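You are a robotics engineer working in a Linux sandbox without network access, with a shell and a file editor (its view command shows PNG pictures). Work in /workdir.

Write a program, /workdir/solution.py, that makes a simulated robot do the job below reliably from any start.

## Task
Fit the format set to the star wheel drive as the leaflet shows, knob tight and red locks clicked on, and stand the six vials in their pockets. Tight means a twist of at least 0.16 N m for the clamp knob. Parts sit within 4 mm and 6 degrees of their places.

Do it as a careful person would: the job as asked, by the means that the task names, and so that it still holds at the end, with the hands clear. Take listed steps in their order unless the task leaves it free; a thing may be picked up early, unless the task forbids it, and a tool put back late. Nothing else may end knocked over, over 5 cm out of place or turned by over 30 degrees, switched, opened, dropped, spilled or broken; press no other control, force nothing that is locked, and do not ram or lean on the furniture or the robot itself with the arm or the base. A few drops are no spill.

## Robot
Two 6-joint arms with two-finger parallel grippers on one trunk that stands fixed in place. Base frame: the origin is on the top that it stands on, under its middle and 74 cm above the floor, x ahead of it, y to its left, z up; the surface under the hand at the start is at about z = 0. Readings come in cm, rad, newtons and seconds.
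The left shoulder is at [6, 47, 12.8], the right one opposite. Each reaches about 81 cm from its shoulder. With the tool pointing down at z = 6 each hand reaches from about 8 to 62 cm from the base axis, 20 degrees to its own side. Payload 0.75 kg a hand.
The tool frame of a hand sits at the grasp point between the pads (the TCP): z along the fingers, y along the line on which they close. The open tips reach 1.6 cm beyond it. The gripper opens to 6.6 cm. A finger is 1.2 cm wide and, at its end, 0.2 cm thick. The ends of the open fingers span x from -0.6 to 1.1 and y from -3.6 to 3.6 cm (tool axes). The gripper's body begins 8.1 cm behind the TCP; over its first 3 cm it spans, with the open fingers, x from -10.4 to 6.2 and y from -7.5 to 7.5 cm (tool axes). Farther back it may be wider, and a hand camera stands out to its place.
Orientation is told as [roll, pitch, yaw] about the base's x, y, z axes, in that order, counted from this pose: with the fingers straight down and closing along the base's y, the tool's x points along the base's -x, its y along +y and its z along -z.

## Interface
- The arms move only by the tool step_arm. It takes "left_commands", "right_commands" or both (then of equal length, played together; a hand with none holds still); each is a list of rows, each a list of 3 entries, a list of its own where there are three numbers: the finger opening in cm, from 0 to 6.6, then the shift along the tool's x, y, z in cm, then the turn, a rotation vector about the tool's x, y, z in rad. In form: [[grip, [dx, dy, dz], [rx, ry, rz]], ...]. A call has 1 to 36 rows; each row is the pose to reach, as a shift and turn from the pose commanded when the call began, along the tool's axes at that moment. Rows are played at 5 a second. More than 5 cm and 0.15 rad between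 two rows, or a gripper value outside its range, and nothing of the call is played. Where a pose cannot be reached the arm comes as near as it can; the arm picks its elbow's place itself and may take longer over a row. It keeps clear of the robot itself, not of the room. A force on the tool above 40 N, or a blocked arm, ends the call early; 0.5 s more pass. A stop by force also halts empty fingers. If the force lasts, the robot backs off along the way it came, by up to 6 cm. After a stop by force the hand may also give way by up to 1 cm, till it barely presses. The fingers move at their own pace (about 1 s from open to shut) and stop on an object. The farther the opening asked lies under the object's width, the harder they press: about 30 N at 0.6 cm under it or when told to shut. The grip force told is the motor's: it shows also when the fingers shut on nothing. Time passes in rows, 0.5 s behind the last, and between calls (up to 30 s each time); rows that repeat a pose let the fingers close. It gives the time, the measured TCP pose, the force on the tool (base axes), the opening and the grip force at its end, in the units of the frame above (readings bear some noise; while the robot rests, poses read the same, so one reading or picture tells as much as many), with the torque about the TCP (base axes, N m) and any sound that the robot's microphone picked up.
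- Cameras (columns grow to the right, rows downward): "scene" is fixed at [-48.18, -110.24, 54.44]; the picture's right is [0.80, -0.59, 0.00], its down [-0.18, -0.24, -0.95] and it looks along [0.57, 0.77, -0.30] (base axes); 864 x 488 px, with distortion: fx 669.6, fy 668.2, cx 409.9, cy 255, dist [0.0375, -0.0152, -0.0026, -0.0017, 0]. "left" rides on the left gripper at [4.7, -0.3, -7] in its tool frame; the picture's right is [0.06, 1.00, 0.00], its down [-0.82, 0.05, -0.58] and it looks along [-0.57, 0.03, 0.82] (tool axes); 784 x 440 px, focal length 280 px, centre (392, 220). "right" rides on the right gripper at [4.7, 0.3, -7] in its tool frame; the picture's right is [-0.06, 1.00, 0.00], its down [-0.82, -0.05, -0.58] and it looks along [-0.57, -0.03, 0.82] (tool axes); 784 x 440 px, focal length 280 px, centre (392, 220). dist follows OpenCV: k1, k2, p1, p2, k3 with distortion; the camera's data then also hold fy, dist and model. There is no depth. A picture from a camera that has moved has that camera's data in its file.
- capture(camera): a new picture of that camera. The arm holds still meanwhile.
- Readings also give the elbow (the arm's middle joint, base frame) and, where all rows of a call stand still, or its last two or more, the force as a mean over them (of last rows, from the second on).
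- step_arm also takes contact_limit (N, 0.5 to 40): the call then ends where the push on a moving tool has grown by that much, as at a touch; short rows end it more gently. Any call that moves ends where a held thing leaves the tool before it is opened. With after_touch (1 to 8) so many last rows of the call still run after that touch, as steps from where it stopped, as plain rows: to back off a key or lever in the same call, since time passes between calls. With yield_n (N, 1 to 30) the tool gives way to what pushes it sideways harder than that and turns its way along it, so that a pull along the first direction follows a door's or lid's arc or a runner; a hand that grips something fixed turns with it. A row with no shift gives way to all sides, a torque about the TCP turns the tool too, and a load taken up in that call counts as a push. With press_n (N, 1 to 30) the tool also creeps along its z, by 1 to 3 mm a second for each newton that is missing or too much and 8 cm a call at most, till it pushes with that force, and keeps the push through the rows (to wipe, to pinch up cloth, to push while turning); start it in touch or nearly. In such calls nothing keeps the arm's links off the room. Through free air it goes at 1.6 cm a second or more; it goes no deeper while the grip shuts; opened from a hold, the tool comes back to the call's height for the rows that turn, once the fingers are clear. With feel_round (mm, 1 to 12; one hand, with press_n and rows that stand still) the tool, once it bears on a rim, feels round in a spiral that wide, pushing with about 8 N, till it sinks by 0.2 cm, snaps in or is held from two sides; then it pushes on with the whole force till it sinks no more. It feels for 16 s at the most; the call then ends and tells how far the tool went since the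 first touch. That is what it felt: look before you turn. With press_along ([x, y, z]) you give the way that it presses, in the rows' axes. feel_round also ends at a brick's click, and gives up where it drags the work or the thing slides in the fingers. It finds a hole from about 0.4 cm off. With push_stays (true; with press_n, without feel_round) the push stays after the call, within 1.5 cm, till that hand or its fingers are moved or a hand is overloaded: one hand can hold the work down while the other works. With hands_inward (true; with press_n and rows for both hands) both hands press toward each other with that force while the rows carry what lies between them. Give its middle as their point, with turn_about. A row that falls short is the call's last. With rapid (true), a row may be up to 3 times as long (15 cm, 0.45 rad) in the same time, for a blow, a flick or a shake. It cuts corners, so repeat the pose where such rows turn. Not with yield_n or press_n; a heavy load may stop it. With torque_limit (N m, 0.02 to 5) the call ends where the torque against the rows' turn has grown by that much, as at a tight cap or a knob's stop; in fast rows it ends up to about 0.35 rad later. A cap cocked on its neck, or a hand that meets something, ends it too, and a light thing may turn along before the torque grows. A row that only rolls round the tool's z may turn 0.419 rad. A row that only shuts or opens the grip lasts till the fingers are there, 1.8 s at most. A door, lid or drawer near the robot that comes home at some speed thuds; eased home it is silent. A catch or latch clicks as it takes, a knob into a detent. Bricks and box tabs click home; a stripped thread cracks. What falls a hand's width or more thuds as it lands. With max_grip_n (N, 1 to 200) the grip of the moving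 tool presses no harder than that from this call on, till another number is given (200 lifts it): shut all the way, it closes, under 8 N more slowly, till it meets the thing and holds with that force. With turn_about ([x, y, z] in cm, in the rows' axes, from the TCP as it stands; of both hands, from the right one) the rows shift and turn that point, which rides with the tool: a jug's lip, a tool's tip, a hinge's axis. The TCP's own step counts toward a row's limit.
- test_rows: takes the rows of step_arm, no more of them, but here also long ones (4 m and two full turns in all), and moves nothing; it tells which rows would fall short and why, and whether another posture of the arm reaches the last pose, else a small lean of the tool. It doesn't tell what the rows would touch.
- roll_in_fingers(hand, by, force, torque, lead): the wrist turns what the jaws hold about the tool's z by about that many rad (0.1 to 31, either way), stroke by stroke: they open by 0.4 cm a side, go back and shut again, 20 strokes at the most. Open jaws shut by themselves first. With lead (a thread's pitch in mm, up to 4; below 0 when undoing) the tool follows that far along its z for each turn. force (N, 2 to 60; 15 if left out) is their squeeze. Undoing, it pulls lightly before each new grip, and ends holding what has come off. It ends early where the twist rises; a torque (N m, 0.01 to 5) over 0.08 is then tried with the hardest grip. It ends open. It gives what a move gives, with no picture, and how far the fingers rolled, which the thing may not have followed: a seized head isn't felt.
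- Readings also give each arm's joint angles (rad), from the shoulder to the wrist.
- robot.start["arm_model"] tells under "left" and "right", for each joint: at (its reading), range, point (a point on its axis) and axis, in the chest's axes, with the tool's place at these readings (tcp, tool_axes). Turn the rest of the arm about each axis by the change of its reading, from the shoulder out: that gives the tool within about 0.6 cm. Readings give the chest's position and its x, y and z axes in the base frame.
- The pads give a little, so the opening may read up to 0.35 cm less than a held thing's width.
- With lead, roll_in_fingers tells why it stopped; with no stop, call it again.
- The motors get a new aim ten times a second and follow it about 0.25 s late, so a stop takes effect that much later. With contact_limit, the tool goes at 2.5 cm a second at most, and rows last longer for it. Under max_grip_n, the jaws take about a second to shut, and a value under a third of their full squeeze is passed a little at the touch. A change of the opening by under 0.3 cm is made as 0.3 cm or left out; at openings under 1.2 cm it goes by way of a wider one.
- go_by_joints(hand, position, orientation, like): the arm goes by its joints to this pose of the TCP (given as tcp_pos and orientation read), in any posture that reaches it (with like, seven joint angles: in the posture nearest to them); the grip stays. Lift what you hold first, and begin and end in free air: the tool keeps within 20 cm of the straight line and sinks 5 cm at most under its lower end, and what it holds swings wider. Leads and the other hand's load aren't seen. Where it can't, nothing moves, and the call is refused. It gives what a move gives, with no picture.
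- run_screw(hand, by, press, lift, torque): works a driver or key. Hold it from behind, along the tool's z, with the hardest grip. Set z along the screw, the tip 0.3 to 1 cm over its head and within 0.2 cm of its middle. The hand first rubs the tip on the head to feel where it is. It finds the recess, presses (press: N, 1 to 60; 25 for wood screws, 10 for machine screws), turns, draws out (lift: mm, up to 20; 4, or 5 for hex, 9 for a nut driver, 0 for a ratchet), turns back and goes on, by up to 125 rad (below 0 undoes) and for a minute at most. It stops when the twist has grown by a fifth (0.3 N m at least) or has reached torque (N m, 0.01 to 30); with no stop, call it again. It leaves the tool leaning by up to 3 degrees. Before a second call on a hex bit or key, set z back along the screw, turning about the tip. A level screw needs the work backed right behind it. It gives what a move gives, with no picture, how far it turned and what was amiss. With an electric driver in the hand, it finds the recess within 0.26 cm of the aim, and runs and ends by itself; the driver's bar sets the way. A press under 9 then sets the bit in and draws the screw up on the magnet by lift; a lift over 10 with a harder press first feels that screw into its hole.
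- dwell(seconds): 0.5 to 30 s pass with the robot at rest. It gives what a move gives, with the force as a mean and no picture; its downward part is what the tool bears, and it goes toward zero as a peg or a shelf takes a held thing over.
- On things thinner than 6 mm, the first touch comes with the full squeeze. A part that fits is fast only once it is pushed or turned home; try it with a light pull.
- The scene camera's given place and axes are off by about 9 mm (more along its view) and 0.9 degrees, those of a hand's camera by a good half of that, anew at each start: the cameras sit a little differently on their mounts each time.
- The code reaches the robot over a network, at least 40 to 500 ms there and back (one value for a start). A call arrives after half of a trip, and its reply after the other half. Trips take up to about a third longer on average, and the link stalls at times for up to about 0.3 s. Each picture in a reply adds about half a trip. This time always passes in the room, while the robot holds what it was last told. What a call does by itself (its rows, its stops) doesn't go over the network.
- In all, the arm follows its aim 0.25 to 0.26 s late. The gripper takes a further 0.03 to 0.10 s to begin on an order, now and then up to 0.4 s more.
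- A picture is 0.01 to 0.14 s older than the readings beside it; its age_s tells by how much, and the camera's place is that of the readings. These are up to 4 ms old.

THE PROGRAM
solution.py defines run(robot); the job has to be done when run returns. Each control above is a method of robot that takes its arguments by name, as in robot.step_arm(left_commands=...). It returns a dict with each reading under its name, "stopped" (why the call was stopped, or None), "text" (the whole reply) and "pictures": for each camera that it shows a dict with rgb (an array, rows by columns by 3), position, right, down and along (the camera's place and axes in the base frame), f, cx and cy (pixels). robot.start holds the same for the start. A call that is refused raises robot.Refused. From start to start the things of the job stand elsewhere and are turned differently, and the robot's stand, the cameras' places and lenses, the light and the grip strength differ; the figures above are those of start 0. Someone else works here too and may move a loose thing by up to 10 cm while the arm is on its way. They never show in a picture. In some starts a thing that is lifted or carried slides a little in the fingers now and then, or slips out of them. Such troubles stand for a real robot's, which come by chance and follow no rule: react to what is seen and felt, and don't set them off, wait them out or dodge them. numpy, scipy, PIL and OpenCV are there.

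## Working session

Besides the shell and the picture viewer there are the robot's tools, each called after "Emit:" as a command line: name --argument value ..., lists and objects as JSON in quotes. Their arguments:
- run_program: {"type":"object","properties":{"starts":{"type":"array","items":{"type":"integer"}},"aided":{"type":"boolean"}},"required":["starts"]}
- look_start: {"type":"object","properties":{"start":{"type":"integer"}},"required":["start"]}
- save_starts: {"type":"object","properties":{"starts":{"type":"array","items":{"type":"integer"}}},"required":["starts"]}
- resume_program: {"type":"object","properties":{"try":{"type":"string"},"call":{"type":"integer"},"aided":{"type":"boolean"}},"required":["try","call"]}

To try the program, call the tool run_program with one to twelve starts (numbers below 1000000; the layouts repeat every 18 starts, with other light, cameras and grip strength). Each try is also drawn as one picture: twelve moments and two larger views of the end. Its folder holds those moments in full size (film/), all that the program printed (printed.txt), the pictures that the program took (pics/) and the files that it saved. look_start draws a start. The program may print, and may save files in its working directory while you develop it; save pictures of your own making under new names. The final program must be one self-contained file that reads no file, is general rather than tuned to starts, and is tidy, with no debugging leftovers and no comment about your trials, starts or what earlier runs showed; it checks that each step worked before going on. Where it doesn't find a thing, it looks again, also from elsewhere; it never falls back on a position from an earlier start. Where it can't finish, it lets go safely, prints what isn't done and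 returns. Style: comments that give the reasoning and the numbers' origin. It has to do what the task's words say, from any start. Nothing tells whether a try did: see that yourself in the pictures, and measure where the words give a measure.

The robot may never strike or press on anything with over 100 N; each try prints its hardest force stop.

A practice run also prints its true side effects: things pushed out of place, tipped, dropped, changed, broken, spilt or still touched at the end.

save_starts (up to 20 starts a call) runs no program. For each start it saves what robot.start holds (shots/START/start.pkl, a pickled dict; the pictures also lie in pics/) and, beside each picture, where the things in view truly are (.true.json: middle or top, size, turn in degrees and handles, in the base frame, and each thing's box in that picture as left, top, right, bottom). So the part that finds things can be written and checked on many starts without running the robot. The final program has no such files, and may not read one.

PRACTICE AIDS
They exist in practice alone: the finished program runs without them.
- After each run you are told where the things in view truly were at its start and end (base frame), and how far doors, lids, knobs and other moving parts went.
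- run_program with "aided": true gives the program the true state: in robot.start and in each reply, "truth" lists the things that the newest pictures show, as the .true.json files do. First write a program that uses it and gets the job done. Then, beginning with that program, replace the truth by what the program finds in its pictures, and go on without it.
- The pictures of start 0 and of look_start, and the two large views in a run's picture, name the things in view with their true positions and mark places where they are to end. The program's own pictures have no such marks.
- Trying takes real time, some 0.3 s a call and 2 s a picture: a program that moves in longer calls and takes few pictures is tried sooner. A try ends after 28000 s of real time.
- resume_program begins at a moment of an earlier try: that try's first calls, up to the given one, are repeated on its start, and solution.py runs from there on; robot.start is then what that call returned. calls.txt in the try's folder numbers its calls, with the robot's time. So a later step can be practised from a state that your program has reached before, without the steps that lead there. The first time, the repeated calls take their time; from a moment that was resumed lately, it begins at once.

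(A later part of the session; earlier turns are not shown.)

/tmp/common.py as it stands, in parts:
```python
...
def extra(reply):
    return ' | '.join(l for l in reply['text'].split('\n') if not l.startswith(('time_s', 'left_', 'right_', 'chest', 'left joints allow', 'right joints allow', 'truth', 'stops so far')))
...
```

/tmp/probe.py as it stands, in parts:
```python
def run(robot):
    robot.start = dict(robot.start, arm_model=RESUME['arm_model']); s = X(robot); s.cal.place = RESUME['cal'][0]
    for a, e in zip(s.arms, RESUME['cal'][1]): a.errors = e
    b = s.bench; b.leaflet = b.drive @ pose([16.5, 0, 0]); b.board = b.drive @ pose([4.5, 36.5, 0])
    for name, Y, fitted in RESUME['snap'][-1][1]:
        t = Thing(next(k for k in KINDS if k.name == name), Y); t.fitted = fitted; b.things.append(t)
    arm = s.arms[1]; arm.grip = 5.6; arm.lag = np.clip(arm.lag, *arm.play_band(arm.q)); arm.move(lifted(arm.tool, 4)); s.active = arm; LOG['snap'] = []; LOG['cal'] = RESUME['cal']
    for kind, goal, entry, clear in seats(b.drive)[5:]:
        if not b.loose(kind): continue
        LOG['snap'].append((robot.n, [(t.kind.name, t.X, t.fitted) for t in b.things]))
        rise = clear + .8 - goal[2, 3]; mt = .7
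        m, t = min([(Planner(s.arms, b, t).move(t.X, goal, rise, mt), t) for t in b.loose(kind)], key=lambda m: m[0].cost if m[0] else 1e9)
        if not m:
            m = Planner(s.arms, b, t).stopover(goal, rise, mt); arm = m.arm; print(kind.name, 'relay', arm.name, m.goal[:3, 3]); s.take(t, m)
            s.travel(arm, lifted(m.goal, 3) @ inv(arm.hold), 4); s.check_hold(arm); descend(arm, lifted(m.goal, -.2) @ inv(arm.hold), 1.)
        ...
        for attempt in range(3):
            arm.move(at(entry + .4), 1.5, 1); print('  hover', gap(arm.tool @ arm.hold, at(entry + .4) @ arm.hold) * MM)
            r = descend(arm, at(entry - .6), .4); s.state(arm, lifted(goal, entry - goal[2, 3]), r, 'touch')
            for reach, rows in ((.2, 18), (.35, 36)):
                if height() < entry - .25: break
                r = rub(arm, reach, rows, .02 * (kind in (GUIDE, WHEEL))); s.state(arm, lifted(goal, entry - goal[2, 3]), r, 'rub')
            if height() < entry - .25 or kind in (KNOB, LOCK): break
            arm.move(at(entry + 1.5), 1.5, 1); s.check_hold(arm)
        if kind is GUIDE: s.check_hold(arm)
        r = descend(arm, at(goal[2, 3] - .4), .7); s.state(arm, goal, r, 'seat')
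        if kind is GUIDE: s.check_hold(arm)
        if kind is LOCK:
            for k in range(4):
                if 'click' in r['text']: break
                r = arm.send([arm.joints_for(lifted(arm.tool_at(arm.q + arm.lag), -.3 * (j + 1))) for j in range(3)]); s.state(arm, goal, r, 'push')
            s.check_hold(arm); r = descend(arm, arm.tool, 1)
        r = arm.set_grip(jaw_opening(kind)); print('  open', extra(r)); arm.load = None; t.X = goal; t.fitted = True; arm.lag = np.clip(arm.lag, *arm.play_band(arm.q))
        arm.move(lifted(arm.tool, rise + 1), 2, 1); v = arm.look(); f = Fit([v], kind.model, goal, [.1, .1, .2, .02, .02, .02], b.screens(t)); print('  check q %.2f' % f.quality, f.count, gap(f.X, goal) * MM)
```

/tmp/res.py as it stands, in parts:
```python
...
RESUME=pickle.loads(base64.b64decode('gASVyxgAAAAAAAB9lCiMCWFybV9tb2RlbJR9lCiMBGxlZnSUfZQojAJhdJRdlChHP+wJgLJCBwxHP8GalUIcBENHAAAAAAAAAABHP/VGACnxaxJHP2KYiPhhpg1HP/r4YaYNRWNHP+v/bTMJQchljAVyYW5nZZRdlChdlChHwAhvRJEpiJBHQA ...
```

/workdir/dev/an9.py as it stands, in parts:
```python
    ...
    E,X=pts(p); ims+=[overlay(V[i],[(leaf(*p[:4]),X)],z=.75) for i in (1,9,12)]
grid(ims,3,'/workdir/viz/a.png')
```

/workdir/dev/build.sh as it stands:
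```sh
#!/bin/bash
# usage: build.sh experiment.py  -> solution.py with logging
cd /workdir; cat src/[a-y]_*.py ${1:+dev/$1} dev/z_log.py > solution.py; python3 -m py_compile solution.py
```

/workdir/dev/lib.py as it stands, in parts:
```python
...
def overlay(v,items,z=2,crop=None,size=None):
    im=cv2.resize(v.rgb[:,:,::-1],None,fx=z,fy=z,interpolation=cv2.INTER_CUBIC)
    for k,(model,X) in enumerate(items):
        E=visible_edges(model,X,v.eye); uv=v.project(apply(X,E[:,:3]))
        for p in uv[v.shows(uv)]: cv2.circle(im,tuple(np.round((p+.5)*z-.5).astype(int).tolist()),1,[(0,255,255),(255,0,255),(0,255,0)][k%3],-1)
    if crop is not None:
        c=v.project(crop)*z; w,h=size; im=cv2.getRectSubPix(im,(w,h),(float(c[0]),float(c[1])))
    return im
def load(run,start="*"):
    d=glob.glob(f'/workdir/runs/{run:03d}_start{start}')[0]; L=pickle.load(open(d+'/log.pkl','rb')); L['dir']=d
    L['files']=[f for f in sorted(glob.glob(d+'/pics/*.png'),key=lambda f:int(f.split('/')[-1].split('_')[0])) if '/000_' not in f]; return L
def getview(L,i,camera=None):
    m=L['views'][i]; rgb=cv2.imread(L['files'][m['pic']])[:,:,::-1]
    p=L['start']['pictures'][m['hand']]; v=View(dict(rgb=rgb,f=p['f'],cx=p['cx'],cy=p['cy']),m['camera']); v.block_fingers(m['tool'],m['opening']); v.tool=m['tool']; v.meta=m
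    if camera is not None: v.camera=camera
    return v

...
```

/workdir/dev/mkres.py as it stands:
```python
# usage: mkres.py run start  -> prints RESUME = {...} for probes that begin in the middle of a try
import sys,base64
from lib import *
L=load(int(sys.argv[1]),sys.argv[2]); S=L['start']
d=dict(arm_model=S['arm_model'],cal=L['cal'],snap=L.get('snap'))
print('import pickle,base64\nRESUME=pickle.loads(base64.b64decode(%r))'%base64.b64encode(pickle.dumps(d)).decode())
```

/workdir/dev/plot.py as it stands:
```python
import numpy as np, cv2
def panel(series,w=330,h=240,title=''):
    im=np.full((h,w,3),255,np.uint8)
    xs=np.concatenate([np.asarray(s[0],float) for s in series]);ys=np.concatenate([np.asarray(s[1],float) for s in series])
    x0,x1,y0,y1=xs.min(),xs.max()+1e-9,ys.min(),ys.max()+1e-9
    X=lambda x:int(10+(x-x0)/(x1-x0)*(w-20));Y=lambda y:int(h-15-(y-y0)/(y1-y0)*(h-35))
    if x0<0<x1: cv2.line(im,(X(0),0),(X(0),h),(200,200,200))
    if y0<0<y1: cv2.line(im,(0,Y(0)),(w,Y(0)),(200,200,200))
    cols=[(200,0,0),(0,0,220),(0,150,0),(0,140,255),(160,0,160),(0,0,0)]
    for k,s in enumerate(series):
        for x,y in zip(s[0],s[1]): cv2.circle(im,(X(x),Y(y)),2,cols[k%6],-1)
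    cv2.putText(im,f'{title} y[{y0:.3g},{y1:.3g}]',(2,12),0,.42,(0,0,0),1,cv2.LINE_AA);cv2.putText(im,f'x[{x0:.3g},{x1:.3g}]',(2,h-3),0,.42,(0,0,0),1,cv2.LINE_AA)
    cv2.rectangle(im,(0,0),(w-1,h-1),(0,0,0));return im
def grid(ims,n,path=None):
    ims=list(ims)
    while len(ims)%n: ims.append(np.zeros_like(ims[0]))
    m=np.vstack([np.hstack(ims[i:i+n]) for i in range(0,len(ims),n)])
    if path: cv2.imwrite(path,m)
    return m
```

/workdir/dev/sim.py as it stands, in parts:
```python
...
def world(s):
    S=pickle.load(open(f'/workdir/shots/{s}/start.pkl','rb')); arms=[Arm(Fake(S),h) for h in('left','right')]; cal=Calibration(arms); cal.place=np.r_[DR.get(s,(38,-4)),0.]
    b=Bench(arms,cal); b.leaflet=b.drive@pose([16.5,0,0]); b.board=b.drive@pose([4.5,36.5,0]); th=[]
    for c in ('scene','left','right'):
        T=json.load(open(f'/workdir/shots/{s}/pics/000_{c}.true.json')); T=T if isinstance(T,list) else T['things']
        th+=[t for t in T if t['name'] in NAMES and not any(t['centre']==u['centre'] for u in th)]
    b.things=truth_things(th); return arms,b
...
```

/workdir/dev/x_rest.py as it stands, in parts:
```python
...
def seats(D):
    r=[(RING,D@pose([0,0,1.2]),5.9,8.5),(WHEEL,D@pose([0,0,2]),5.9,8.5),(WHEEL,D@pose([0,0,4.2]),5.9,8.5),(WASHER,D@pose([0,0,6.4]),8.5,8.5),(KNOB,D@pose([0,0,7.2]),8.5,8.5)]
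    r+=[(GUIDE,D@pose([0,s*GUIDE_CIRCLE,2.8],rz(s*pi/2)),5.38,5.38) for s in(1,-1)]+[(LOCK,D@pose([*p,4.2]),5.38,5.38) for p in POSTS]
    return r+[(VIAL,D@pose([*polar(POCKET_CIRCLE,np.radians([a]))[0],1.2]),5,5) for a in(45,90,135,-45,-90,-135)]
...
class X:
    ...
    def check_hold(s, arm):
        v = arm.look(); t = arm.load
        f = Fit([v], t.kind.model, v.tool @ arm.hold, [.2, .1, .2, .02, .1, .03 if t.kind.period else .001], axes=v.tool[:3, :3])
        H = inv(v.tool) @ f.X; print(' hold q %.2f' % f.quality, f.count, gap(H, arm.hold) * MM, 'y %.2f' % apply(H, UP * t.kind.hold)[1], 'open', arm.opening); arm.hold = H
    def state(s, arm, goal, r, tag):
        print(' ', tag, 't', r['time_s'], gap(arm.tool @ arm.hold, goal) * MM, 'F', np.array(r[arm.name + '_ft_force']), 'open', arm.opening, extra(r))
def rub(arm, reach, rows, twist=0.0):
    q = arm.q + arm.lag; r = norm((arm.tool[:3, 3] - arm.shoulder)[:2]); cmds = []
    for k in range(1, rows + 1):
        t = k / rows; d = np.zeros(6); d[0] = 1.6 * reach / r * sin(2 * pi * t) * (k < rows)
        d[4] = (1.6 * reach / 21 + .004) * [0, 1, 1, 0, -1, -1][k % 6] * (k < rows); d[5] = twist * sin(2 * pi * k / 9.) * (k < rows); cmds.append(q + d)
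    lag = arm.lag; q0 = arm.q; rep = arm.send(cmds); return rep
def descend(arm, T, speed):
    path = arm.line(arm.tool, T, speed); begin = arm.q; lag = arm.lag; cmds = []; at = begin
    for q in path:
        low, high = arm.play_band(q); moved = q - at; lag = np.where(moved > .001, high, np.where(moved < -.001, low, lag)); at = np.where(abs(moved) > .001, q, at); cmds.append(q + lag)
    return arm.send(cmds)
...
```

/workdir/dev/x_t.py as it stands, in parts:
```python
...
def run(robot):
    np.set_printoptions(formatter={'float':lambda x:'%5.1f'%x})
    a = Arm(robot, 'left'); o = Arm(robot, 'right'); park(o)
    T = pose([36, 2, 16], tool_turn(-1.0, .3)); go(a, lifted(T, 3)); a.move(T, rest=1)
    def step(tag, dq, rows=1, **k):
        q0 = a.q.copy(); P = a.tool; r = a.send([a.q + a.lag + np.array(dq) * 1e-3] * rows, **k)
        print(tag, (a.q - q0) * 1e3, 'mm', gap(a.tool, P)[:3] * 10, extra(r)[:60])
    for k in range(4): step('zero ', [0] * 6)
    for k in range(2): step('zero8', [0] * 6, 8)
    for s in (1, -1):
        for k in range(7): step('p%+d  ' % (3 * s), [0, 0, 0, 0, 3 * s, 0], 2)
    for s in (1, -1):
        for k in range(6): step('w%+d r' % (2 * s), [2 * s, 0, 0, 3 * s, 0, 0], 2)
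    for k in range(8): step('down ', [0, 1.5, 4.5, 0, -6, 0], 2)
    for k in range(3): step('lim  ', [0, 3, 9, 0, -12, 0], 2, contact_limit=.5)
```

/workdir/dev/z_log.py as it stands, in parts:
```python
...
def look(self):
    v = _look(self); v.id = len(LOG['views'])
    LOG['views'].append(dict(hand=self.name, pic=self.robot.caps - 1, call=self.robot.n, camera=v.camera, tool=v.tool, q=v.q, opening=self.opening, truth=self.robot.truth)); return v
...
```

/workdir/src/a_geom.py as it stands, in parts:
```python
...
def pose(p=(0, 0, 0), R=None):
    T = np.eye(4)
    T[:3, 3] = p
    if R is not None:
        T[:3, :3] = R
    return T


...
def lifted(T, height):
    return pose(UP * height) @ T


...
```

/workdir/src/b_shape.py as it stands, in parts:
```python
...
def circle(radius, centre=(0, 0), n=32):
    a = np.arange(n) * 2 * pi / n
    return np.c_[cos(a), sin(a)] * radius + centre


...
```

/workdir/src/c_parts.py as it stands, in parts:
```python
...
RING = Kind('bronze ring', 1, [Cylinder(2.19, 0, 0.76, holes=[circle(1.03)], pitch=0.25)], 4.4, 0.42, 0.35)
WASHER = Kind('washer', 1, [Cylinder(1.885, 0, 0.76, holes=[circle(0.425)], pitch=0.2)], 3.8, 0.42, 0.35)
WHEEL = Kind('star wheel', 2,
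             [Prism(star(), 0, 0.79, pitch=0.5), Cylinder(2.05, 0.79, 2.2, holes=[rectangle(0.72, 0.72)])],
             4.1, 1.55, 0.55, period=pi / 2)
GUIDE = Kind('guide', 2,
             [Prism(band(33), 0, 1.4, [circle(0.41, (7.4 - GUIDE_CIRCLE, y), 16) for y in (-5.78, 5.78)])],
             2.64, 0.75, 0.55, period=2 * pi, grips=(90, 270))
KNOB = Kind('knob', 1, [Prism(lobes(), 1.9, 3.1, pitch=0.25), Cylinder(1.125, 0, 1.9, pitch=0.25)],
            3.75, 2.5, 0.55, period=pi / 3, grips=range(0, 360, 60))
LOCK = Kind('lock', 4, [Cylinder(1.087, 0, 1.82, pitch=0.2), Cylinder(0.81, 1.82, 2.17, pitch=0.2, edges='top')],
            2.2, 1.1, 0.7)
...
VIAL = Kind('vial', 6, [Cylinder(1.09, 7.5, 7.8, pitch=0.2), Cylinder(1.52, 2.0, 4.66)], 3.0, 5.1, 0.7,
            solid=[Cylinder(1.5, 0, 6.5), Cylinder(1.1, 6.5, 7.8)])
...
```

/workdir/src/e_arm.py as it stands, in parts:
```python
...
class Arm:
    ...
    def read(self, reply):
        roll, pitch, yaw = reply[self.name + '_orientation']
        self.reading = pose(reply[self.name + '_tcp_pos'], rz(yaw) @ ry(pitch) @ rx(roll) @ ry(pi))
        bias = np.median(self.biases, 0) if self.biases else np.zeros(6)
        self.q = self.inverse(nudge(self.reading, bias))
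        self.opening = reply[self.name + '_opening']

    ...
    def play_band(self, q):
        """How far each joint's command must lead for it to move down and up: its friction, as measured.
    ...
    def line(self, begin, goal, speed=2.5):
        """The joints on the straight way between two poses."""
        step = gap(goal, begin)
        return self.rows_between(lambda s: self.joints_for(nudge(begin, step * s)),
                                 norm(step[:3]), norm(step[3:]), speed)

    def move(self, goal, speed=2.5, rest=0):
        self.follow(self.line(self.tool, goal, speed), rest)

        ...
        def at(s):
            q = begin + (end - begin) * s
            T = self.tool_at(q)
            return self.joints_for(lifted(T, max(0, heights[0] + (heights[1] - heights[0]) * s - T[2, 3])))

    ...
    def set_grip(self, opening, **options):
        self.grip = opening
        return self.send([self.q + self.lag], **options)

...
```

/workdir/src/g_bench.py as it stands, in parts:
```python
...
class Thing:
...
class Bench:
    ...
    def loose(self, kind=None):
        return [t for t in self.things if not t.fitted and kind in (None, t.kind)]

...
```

View /workdir/viz/b.png

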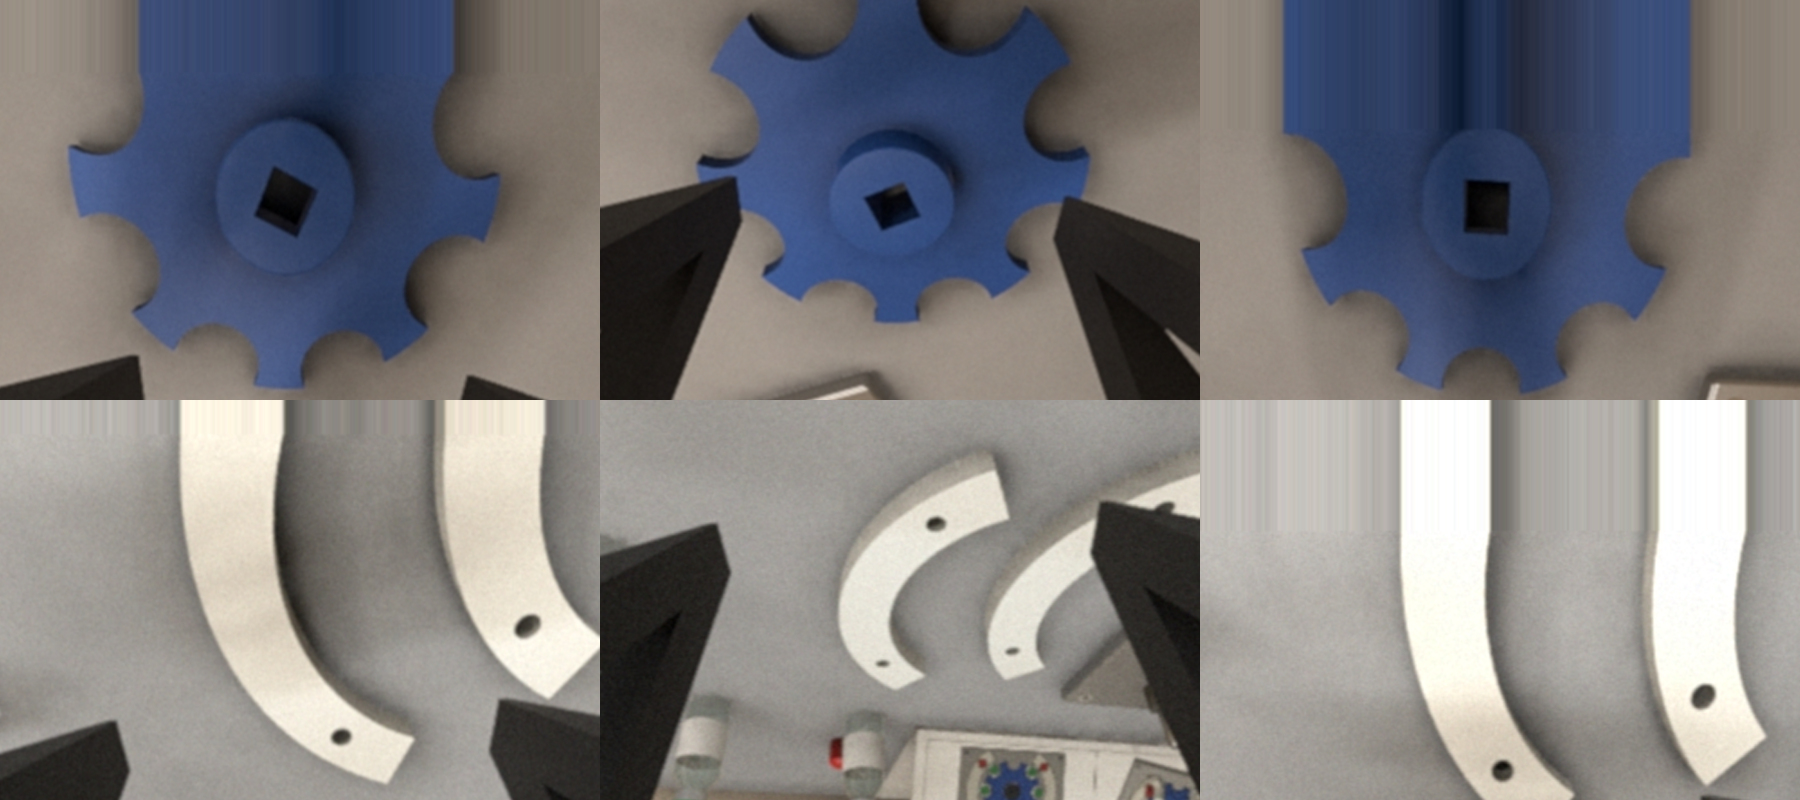

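```bash
cd /workdir/dev; sed -i "s/p=L\['start'\]\['pictures'\]\[m\['hand'\]\]; v=View/p=L['calls'][m['call']-1][2]['pictures'][m['hand']]; v=View/" lib.py; python3 - <<'E'
from lib import *
L=load(7,2)
best=[]
for i,m in enumerate(L['views']):
    for t in m['truth']:
        if 'vial' in t['name']:
            v=np.array(t['centre'])-m['camera'][:3,3]; q=v@m['camera'][:3,:3]
            if q[2]>0 and abs(q[0]/q[2])<.5 and -.6<q[1]/q[2]<.1: best.append((norm(v),i,t['centre']))
best.sort(); ims=[]
for d,i,c in best[:6]:
    v=getview(L,i); ims.append(overlay(v,[],3,c,(380,480)))
grid(ims,3,'/workdir/viz/b.png')
E
```

```text
(no output)
```

View /workdir/viz/b.png

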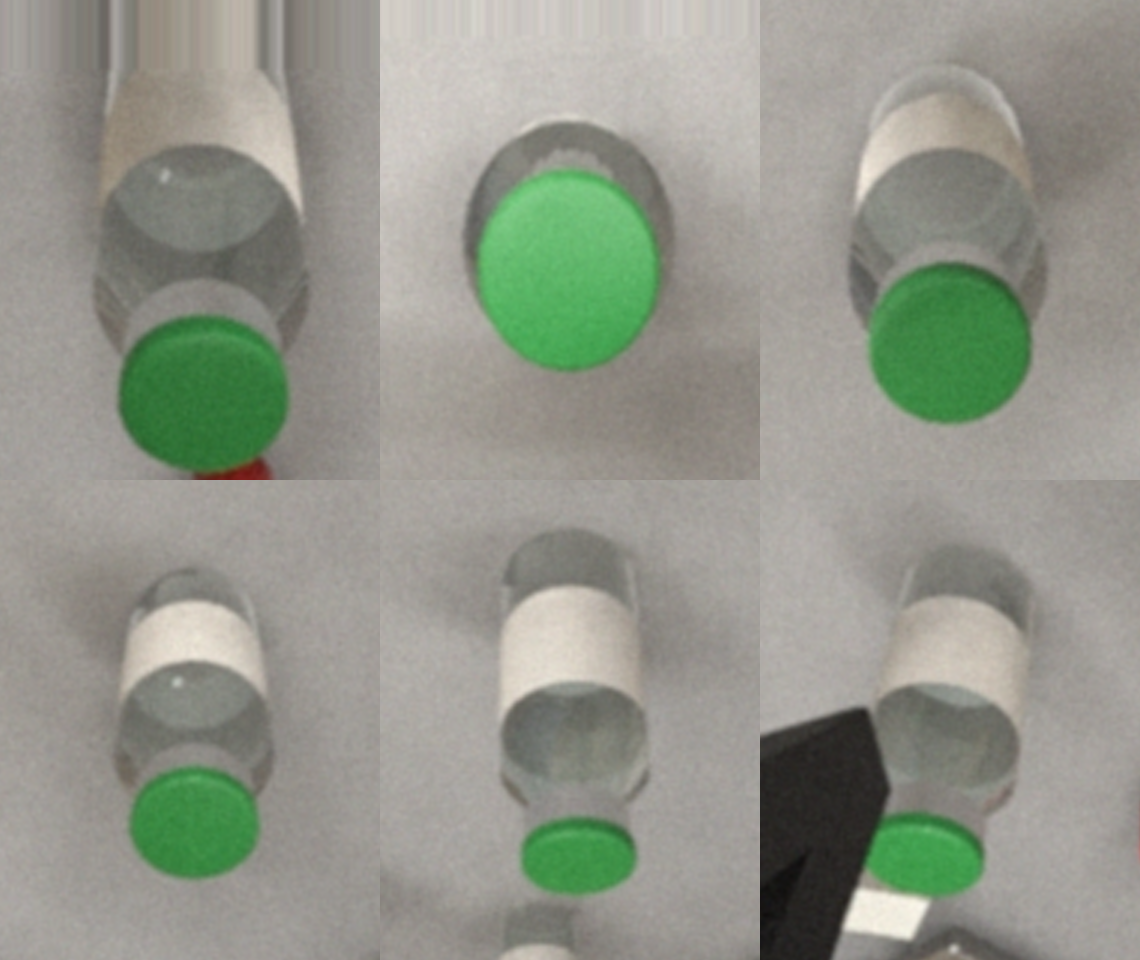

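```bash
cd /workdir/dev
python3 mkres.py 12 2 > /tmp/res.py
python3 - <<'E'
p=open('/tmp/probe.py').read()
p=p.replace("arm = s.arms[1]; arm.grip = 5.6; arm.lag = np.clip(arm.lag, *arm.play_band(arm.q)); arm.move(lifted(arm.tool, 4)); s.active = arm;",
"""b.things.append(Thing(LOCK, pose([59.3, -30.6, 0]))); t = min(b.loose(LOCK), key=lambda t: norm(t.X[:2, 3] - [50, 6.7])); t.X = seats(b.drive)[7][1]; t.fitted = True
    arm = s.arms[0]; arm.lag = arm.play_band(arm.q)[1]; arm.set_grip(3.3); arm.move(lifted(arm.tool, 4)); s.active = arm;""")
p=p.replace("[5:]","[8:]").replace("if 'click' in r['text']: break","if r.get('heard'): break").replace("s.check_hold(arm); r = descend(arm, arm.tool, 1)","pass")
p=p.replace("t.fitted = True; arm.lag = np.clip(arm.lag, *arm.play_band(arm.q))","t.fitted = True")
p=p.replace("        if kind is GUIDE: s.check_hold(arm)\n        if kind is LOCK:","""        for k in range(3):
            if height() < goal[2, 3] + .25: break
            r = rub(arm, .25, 18); s.state(arm, goal, r, 'rub2'); r = descend(arm, at(goal[2, 3] - .4), .7); s.state(arm, goal, r, 'seat')
        if kind is LOCK:""")
open('/tmp/probe.py','w').write(p)
E
cat /tmp/res.py /tmp/common.py /tmp/probe.py > x_rest.py; ./build.sh x_rest.py; sed -n 205,210p ../runs/012_start2/calls.txt
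```

```text
205 416.1 s step_arm
206 417.4 s step_arm
207 418.4 s step_arm
208 419.6 s step_arm
209 420.8 s step_arm
210 422.1 s step_arm
```

Emit:
resume_program --try "012_start2" --call 207 --aided true

```text
start 2: the program ran to its end; ended at 666 s after 123 calls; force stops 0; side effects: none; picture: runs/013_start2/film.png
truly, at the start (base frame, cm): bronze thrust ring middle [43.2, 42.1, 0.4], turned -165.0 degrees; thick steel washer middle [27.2, 38.7, 0.4], turned -161.0 degrees; star wheel middle [19.5, 14.0, 1.1], turned -90.0 degrees; star wheel middle [47.2, 18.5, 1.1], turned -110.0 degrees; curved guide middle [35.3, -22.2, 0.7], turned -99.0 degrees; curved guide middle [38.0, -30.2, 0.7], turned -90.0 degrees; test vial middle [17.7, -25.7, 3.9], turned 82.0 degrees; test vial middle [52.1, -49.2, 3.9], turned -69.0 degrees; test vial middle [53.5, -40.8, 3.9], turned -94.0 degrees; test vial middle [38.3, -44.6, 3.9], turned -137.0 degrees; test vial middle [16.0, -32.8, 3.9], turned -154.0 degrees; test vial middle [54.0, -29.5, 3.9], turned -113.0 degrees; clamp knob middle [56.9, 37.9, 1.6], turned 157.0 degrees; quick lock middle [51.6, -0.7, 1.1], turned -47.0 degrees; quick lock middle [50.0, 6.7, 1.1], turned -44.0 degrees; quick lock middle [18.4, -16.8, 1.1], turned 162.0 degrees
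truly, at the end (base frame, cm): thick steel washer middle [38.0, -4.0, 6.8], turned -129.0 degrees; star wheel middle [38.0, -4.0, 5.3], turned -92.0 degrees; star wheel middle [38.0, -4.0, 3.1], turned -90.0 degrees; curved guide middle [38.1, 3.6, 3.5], turned 90.0 degrees; curved guide middle [38.0, -11.5, 3.5], turned -90.0 degrees; test vial middle [38.1, 2.5, 5.1], turned 179.0 degrees; test vial middle [42.5, -8.7, 5.1], turned 30.0 degrees; test vial middle [41.9, -0.5, 7.0], turned -30.0 degrees; test vial middle [37.9, -10.4, 5.1], turned -106.0 degrees; test vial middle [33.5, 0.7, 5.1], turned -74.0 degrees; test vial middle [33.4, -8.4, 5.1], turned -75.0 degrees; clamp knob middle [38.0, -4.0, 8.9], turned 133.0 degrees; quick lock middle [43.8, -11.4, 5.3], turned 47.0 degrees; quick lock middle [43.8, 3.4, 5.3], turned -30.0 degrees; quick lock middle [32.2, 3.4, 5.3], turned -155.0 degrees; quick lock middle [32.2, -11.4, 5.3], turned 67.0 degrees
real 241 s; cpu 12 calls 123 pics 27
```

```bash
cd /workdir; cat runs/013_start2/out.txt | cut -c1-250
```

```text
lock right tilt 10 call 2
 seen q 0.73 91 [-1.9 -1.8 1.5 -0.1 0.0 0.0]
 down [1.7 -0.4 0.3 -0.0 -0.3 -0.0]
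 shut 2.04 21.3 [0.1 -0.2 -0.4 -0.0 0.1 -0.2] 
 hold q 0.73 51 [-0.1 -0.4 0.9 -0.2 0.1 -0.0] y 0.00 open 2.04
  hover [-0.4 0.2 -1.8 0.1 0.2 -0.1]
  touch t 442.8 [0.0 0.1 -3.7 0.2 -0.4 -0.0] F [3.2 4.8 5.3] open 2.04 
  seat t 444.0 [0.4 0.7 2.7 0.4 -0.5 0.1] F [4.0 7.2 13.1] open 2.04 
  rub2 t 448.2 [1.6 1.5 2.2 0.8 -0.4 -0.1] F [-1.6 -3.4 8.2] open 1.96 
  seat t 449.2 [1.3 1.1 2.2 0.6 -0.4 -0.1] F [0.3 -3.6 6.2] open 1.96 
  push t 450.5 [1.0 1.2 1.4 0.8 -0.4 0.1] F [4.3 9.3 19.1] open 1.96 heard: snap
  open 
  check q 0.73 91 [0.6 -0.3 2.2 0.3 0.1 -0.1]
lock right tilt -30 call 18
 seen q 0.93 59 [-0.2 1.4 0.6 -0.0 0.0 0.0]
 down [-0.3 0.3 0.1 0.0 0.0 0.0]
 shut 2.04 20.8 [-0.2 0.2 -1.2 -0.1 -0.0 -0.1] 
 hold q 0.96 33 [-0.8 -0.4 -1.0 -0.1 -0.1 -0.0] y 0.01 open 1.96
  hover [-0.5 1.2 -0.3 -0.1 -0.3 -0.3]
  touch t 480.2 [-0.4 0.0 -5.6 0.3 0.2 -0.2] F [1.0 3.0 5.3] open 1.96 
  seat t 481.2 [0.2 0.1 1.5 0.1 -0.1 0.3] F [0.0 0.4 11.9] open 1.96 heard: snap
  open 
  check q 0.95 59 [0.3 0.0 2.0 -0.1 0.0 -0.0]
lock right tilt 30 call 32
 seen q 0.69 92 [-1.9 -0.3 1.2 0.0 -0.1 0.0]
 down [-0.7 0.7 -0.9 0.0 -0.0 0.0]
 shut 2.08 21.2 [0.1 -0.3 -0.4 -0.0 0.0 0.0] 
 hold q 0.68 49 [0.3 0.8 -0.6 -0.1 0.8 0.0] y -0.00 open 2.0
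  hover [0.6 -0.6 -0.2 -0.3 -0.3 0.2]
  touch t 502.8 [-1.0 -0.4 -6.4 -0.1 0.3 0.0] F [3.0 1.7 4.2] open 2.0 
  seat t 503.8 [-0.7 0.1 1.8 0.4 0.4 -0.1] F [3.5 -1.2 12.4] open 2.0 heard: snap
  open 
  check q 0.54 83 [-0.6 0.4 2.1 0.3 -0.3 0.0]
vial right tilt 20 call 44
 seen q 0.73 104 [-1.3 -0.9 -0.7 0.1 0.1 -0.0]
 down [-0.6 2.0 0.7 0.0 -0.2 0.4]
 shut 2.84 21.6 [-0.8 -0.5 -1.2 -0.1 0.3 0.0] 
 hold q 0.70 96 [0.3 1.0 -0.6 0.0 0.1 0.0] y -0.01 open 2.84
  hover [0.9 -0.7 -0.5 -0.4 -0.1 -0.1]
  touch t 526.8 [0.8 0.2 -2.5 0.1 -0.3 0.0] F [14.4 17.9 2.0] open 2.84 
  rub t 531.0 [1.5 2.4 -3.8 1.0 -0.4 0.0] F [14.1 18.0 -0.8] open 2.84 
  seat t 533.1 [5.8 7.3 29.8 2.9 -2.4 0.1] F [-3.2 -5.0 23.4] open 2.84 
  rub2 t 537.3 [7.6 8.4 28.2 3.1 -2.6 0.0] F [-4.8 -7.3 17.9] open 2.84 
  seat t 539.1 [6.8 7.9 27.9 3.0 -2.3 0.1] F [-3.5 -6.4 15.5] open 2.84 
  rub2 t 543.4 [5.2 6.5 23.6 2.6 -1.9 0.3] F [-5.5 -8.4 15.4] open 2.84 
  seat t 545.0 [5.1 6.3 23.6 2.5 -2.1 -0.2] F [1.5 1.6 20.0] open 2.84 
  rub2 t 549.2 [4.3 4.9 17.7 2.0 -1.6 0.1] F [-1.8 -4.8 13.5] open 2.84 
  seat t 550.7 [2.8 4.2 16.9 1.9 -1.2 -0.0] F [-10.4 -14.3 9.3] open 2.84 
  open 
  check q 0.19 84 [-0.2 -0.8 1.4 1.2 -0.8 -0.0]
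vial right tilt -40 call 63
 seen q 0.61 89 [-1.1 -2.3 0.7 0.1 -0.0 0.0]
 down [0.6 1.8 -0.7 0.4 -0.3 -0.6]
 shut 2.88 21.5 [-0.1 -0.2 -0.4 -0.1 0.0 -0.0] 
 hold q 0.67 72 [0.2 0.4 0.6 -0.0 0.4 0.0] y 0.01 open 2.88
  hover [-1.3 -2.3 -3.8 -0.4 0.4 -0.1]
  touch t 570.9 [0.3 -0.7 -4.0 0.3 -0.1 -0.5] F [0.3 1.1 4.3] open 2.88 
  seat t 572.9 [0.7 0.3 1.0 0.4 -0.3 -0.2] F [-0.5 -0.4 5.9] open 2.88 
  open 
  check q 0.69 91 [-0.3 -0.9 0.8 -1.0 0.8 -0.1]
vial right tilt -10 call 75
 seen q 0.63 90 [-1.2 -1.7 -0.5 0.5 -0.2 0.0]
 down [-0.0 -0.7 0.5 0.1 -0.0 -0.1]
 shut 2.88 20.7 [0.2 -0.2 -0.2 -0.0 0.0 0.0] 
 hold q 0.69 70 [1.2 -0.3 0.1 -0.2 0.9 -0.0] y 0.00 open 2.88
  hover [-0.2 -0.4 -3.6 -0.2 0.3 -0.4]
  touch t 594.3 [0.4 0.0 -6.2 0.2 -0.2 0.1] F [13.3 25.2 1.5] open 2.88 
  seat t 596.3 [0.3 1.2 0.6 0.4 -0.3 0.2] F [2.0 4.9 9.0] open 2.88 
  open 
  check q 0.73 92 [0.3 0.7 0.4 -0.3 0.0 0.0]
vial right tilt 10 call 87
 seen q 0.69 101 [-0.5 -0.8 -0.9 -0.1 0.1 0.0]
 down [-0.1 0.0 -0.8 -0.0 0.2 0.2]
 shut 2.84 20.7 [-0.1 -0.1 -0.4 -0.2 -0.0 0.0] 
 hold q 0.65 97 [-0.2 0.1 -0.9 -0.2 0.0 -0.0] y 0.00 open 2.84
  hover [0.6 -2.2 -4.8 -0.1 0.4 -0.4]
  touch t 619.1 [0.2 0.7 -5.2 -0.1 -0.3 0.2] F [4.2 3.1 4.1] open 2.84 
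  seat t 621.1 [1.1 1.0 0.7 -0.0 -0.4 0.0] F [3.1 2.4 8.5] open 2.84 
  open 
  check q 0.62 97 [0.9 -0.2 0.6 -0.3 0.1 0.1]
vial right tilt 10 call 99
 seen q 0.72 100 [-0.9 -1.2 -0.9 -0.0 0.1 0.0]
 down [-0.3 1.1 -2.0 0.1 0.6 0.6]
 shut 2.84 21.1 [-0.1 0.5 -1.0 -0.1 -0.1 -0.0] 
 hold q 0.70 96 [0.2 1.8 1.5 -0.2 0.1 0.0] y 0.01 open 2.84
  hover [1.4 -1.3 -1.2 -0.2 -0.0 -0.1]
  touch t 640.7 [0.1 0.1 -3.7 0.3 -0.2 -0.0] F [1.9 1.5 6.3] open 2.84 
  seat t 642.7 [1.2 1.4 0.3 0.4 -0.3 0.1] F [2.7 2.4 12.6] open 2.84 
  open 
  check q 0.68 100 [0.9 0.7 0.1 -0.2 0.2 -0.1]
vial right tilt 20 call 111
 seen q 0.71 104 [-1.2 -0.2 -0.7 0.0 0.2 -0.0]
 down [0.2 0.7 -0.5 -0.1 -0.0 0.2]
 shut 2.84 20.7 [0.2 0.2 -0.2 0.0 -0.1 0.0] 
 hold q 0.70 96 [-0.4 1.0 -1.0 -0.1 0.0 0.0] y 0.00 open 2.84
  hover [1.0 -0.4 -3.0 -0.4 -0.1 0.0]
  touch t 660.7 [-0.4 -0.5 -6.5 0.3 0.3 -0.7] F [1.2 2.4 5.1] open 2.84 
  seat t 662.7 [-0.2 1.1 0.8 0.8 -0.1 -0.1] F [1.2 2.5 11.2] open 2.84 
  open 
  check q 0.65 97 [-0.9 0.8 1.0 0.2 0.1 -0.1]
```

```bash
cd /workdir/dev
python3 - <<'E'
from sim import *
im=np.full((1300,900,3),255,np.uint8); P=lambda p:(int(100+p[0]*10),int(650-p[1]*10))
col={RING:(0,140,255),WASHER:(120,120,120),WHEEL:(255,0,0),GUIDE:(200,200,0),KNOB:(0,0,0),LOCK:(0,0,255),VIAL:(0,180,0)}
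for x in range(-10,80,10): cv2.line(im,P((x,-65)),P((x,65)),(230,230,230)); cv2.putText(im,str(x),P((x,62)),0,.5,(0,0,0))
for y in range(-60,70,10): cv2.line(im,P((-10,y)),P((80,y)),(230,230,230)); cv2.putText(im,str(y),P((-9,y)),0,.5,(0,0,0))
for s in range(18):
    arms,b=world(s)
    for t in b.things:
        cv2.circle(im,P(t.X[:2,3]),6,col[t.kind],-1); cv2.putText(im,str(s),P(t.X[:2,3]+[.6,0]),0,.35,(0,0,0))
for y in(-47,47): cv2.circle(im,P((6,y)),100,(0,0,0))
cv2.circle(im,P((0,0)),47,(0,0,0))
cv2.imwrite('/workdir/viz/a.png',im)
E
```

```text
(no output)
```

View /workdir/viz/a.png

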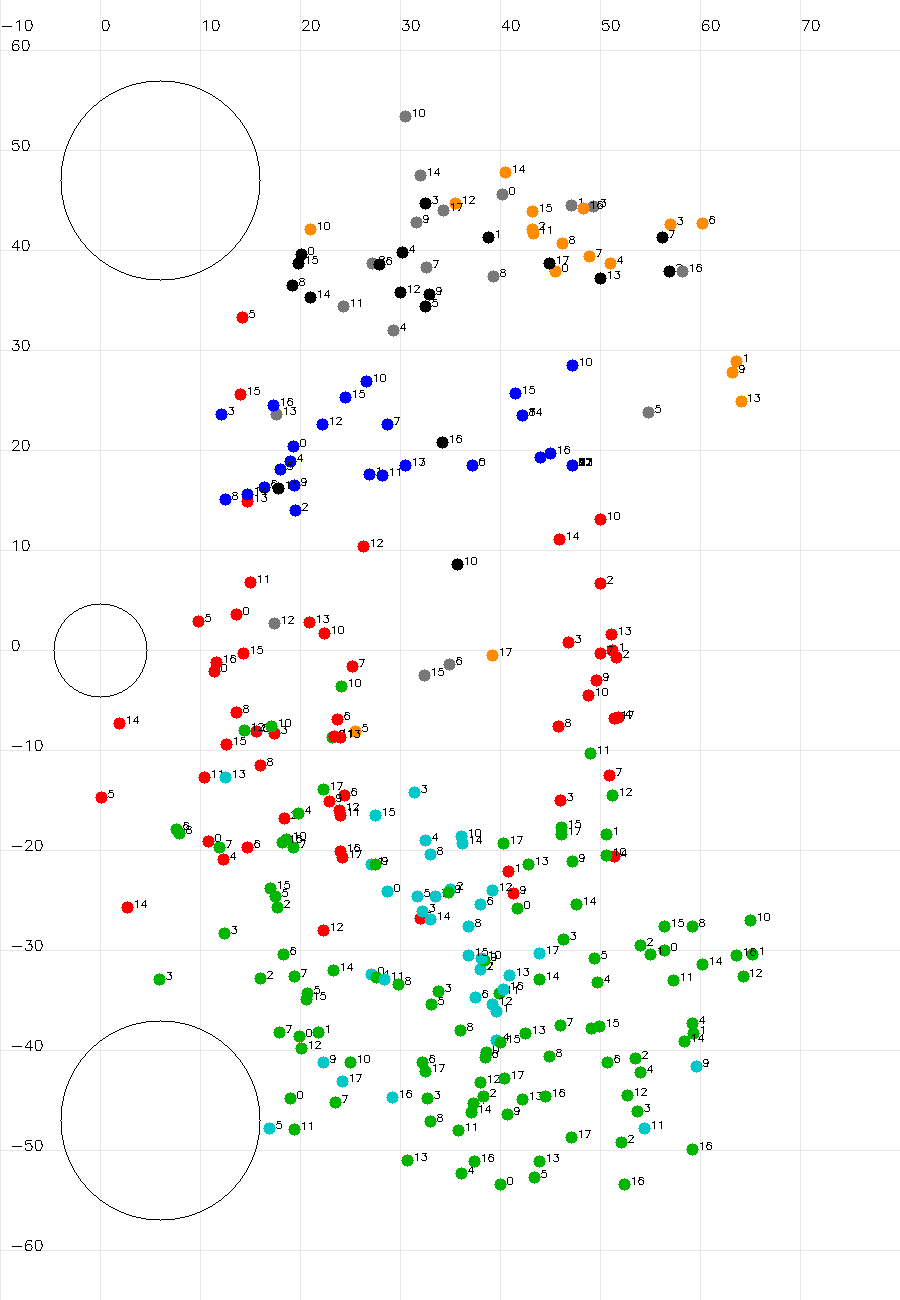

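```bash
cd /workdir/dev; python3 mkres.py 10 2 > /tmp/res.py; cat > /tmp/probe2.py <<'E'
def run(robot):
    robot.start = dict(robot.start, arm_model=RESUME['arm_model']); s = X(robot); s.cal.place = RESUME['cal'][0]
    for a, e in zip(s.arms, RESUME['cal'][1]): a.errors = e
    arm = s.arms[1]; arm.grip = 0; total = [arm.q[5]]
    def yaw(): arm.look(); return [t['yaw'] for t in robot.truth if 'knob' in t['name']]
    def roll(by, step, rest=0, **k):
        n = int(abs(by) / step) + 1; rows = [[float(arm.grip), [0, 0, 0], [0, 0, by * (i + 1) / n]] for i in range(n)]
        r = robot.step_arm(right_commands=rows + rows[-1:] * rest, **k); arm.read(r); total[0] += by
        print('cmd %.3f q5 %.3f' % (total[0], arm.q[5]), 'T', r['right_ft_torque'], 'open', arm.opening, r['right_grip_force'], 'tz %.3f' % (np.array(r['right_ft_torque']) @ arm.reading[:3, 2]), extra(r)); return r
    roll(2.2, .3); print(yaw())
    for k in range(8): roll(.12, .06)
    print(yaw())
    for k in range(22):
        r = roll(.035, .04, 2)
        if k % 3 == 2: print(yaw())
        if r['right_ft_torque'][2] > .6: break
    print(yaw())
    for k in range(4): roll(-.02, .04, 2)
    print(yaw()); arm.lag = np.zeros(6); r = arm.set_grip(5.6); print(arm.q[5], r['right_ft_torque'], yaw())
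E
cat /tmp/res.py /tmp/common.py /tmp/probe2.py > x_knob.py; ./build.sh x_knob.py; sed -n 149,153p ../runs/011_start2/calls.txt
```

```text
149 309.9 s capture
150 311.1 s step_arm
151 312.7 s step_arm
152 316.4 s step_arm
153 318.1 s dwell
```

Emit:
resume_program --try "011_start2" --call 151 --aided true

```text
start 2: the program ran to its end; ended at 360 s after 48 calls; force stops 0; side effects: none; picture: runs/014_start2/film.png
truly, at the start (base frame, cm): bronze thrust ring middle [43.2, 42.1, 0.4], turned -165.0 degrees; thick steel washer middle [27.2, 38.7, 0.4], turned -161.0 degrees; star wheel middle [19.5, 14.0, 1.1], turned -90.0 degrees; star wheel middle [47.2, 18.5, 1.1], turned -110.0 degrees; curved guide middle [35.3, -22.2, 0.7], turned -99.0 degrees; curved guide middle [38.0, -30.2, 0.7], turned -90.0 degrees; test vial middle [17.7, -25.7, 3.9], turned 82.0 degrees; test vial middle [52.1, -49.2, 3.9], turned -69.0 degrees; test vial middle [53.5, -40.8, 3.9], turned -94.0 degrees; test vial middle [38.3, -44.6, 3.9], turned -137.0 degrees; test vial middle [16.0, -32.8, 3.9], turned -154.0 degrees; test vial middle [54.0, -29.5, 3.9], turned -113.0 degrees; clamp knob middle [56.9, 37.9, 1.6], turned 157.0 degrees; quick lock middle [51.6, -0.7, 1.1], turned -47.0 degrees; quick lock middle [50.0, 6.7, 1.1], turned -44.0 degrees; quick lock middle [18.4, -16.8, 1.1], turned 162.0 degrees
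truly, at the end (base frame, cm): thick steel washer middle [38.0, -4.1, 6.8], turned -128.0 degrees; star wheel middle [38.0, -4.0, 5.3], turned -91.0 degrees; star wheel middle [38.0, -4.0, 3.1], turned -90.0 degrees; curved guide middle [35.3, -22.2, 0.7], turned -99.0 degrees; curved guide middle [38.0, -30.2, 0.7], turned -90.0 degrees; test vial middle [17.7, -25.7, 3.9], turned 82.0 degrees; test vial middle [52.1, -49.2, 3.9], turned -69.0 degrees; test vial middle [53.5, -40.8, 3.9], turned -94.0 degrees; test vial middle [38.3, -44.6, 3.9], turned -137.0 degrees; test vial middle [16.0, -32.8, 3.9], turned -154.0 degrees; test vial middle [54.0, -29.5, 3.9], turned -113.0 degrees; clamp knob middle [38.0, -4.0, 8.9], turned 123.0 degrees; quick lock middle [51.6, -0.7, 1.1], turned -47.0 degrees; quick lock middle [50.0, 6.7, 1.1], turned -44.0 degrees; quick lock middle [18.4, -16.8, 1.1], turned 162.0 degrees; quick lock middle [59.5, -30.5, 1.1], turned -149.0 degrees
real 48 s; cpu 0 calls 48 pics 12
```

```bash
cd /workdir; cat runs/014_start2/out.txt | cut -c1-250
```

```text
cmd -0.762 q5 -0.779 T [0.28, 0.08, 0.11] open 4.08 21.3 tz -0.121 
[-141.0]
cmd -0.642 q5 -0.650 T [-0.08, 0.58, 0.08] open 4.08 21.0 tz -0.049 
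cmd -0.522 q5 -0.535 T [-0.31, 0.3, 0.1] open 4.08 21.2 tz -0.069 
cmd -0.402 q5 -0.414 T [-0.3, 0.27, 0.08] open 4.08 20.5 tz -0.051 
cmd -0.282 q5 -0.292 T [-0.08, 0.53, 0.11] open 4.08 21.1 tz -0.080 
cmd -0.162 q5 -0.176 T [-0.22, 0.26, 0.09] open 4.08 20.8 tz -0.065 
cmd -0.042 q5 -0.052 T [0.58, -0.25, 0.01] open 4.08 20.9 tz -0.053 
cmd 0.078 q5 0.070 T [0.01, 0.15, 0.08] open 4.08 20.9 tz -0.073 
cmd 0.198 q5 0.191 T [0.16, 0.03, 0.07] open 4.08 21.0 tz -0.077 
[163.0]
cmd 0.233 q5 0.225 T [0.64, -0.25, 0.05] open 4.08 21.4 tz -0.096 
cmd 0.268 q5 0.257 T [0.26, -0.02, 0.08] open 4.08 20.7 tz -0.095 
cmd 0.303 q5 0.295 T [0.2, 0.01, 0.08] open 4.08 21.5 tz -0.090 
[157.0]
cmd 0.338 q5 0.326 T [0.28, 0.4, 0.04] open 4.08 20.8 tz -0.036 
cmd 0.373 q5 0.361 T [0.63, -0.29, 0.01] open 4.08 21.2 tz -0.057 
cmd 0.408 q5 0.394 T [0.02, 0.11, 0.08] open 4.08 20.4 tz -0.076 
[152.0]
cmd 0.443 q5 0.431 T [0.73, 0.12, 0.04] open 4.08 20.7 tz -0.073 
cmd 0.478 q5 0.462 T [0.63, -0.28, 0.05] open 4.08 20.6 tz -0.096 
cmd 0.513 q5 0.499 T [0.57, -0.27, 0.09] open 4.08 21.0 tz -0.133 
[146.0]
cmd 0.548 q5 0.535 T [0.71, -0.28, 0.04] open 4.08 20.9 tz -0.091 
cmd 0.583 q5 0.576 T [0.77, 0.02, 0.09] open 4.08 21.0 tz -0.130 
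cmd 0.618 q5 0.601 T [0.69, -0.29, 0.11] open 4.08 20.8 tz -0.158 
[140.0]
cmd 0.653 q5 0.634 T [0.75, -0.3, 0.15] open 4.08 20.8 tz -0.202 
cmd 0.688 q5 0.670 T [-0.09, 0.18, 0.21] open 4.08 21.0 tz -0.197 
cmd 0.723 q5 0.699 T [0.71, -0.29, 0.21] open 4.08 20.8 tz -0.260 
[135.0]
cmd 0.758 q5 0.736 T [0.67, -0.25, 0.21] open 4.08 20.4 tz -0.257 
cmd 0.793 q5 0.774 T [0.69, -0.25, 0.26] open 4.08 21.4 tz -0.307 
cmd 0.828 q5 0.807 T [0.67, -0.28, 0.24] open 4.08 20.8 tz -0.287 
[129.0]
cmd 0.863 q5 0.837 T [0.49, -0.25, 0.31] open 4.08 20.9 tz -0.346 
cmd 0.898 q5 0.867 T [0.47, -0.19, 0.3] open 4.08 21.0 tz -0.333 
cmd 0.933 q5 0.909 T [0.58, -0.24, 0.31] open 4.08 20.9 tz -0.350 
[123.0]
cmd 0.968 q5 0.940 T [0.64, -0.32, 0.3] open 4.08 21.4 tz -0.347 
[121.0]
cmd 0.948 q5 0.940 T [0.29, -0.27, 0.0] open 4.08 21.0 tz -0.027 
cmd 0.928 q5 0.938 T [0.42, -0.36, -0.28] open 4.08 21.0 tz 0.242 
cmd 0.908 q5 0.928 T [0.46, -0.39, -0.41] open 4.08 20.8 tz 0.368 
cmd 0.888 q5 0.913 T [0.53, -0.07, -0.4] open 4.08 21.6 tz 0.368 
[123.0]
0.8894632760507835 [0.28, -0.21, -0.04] [123.0]
```

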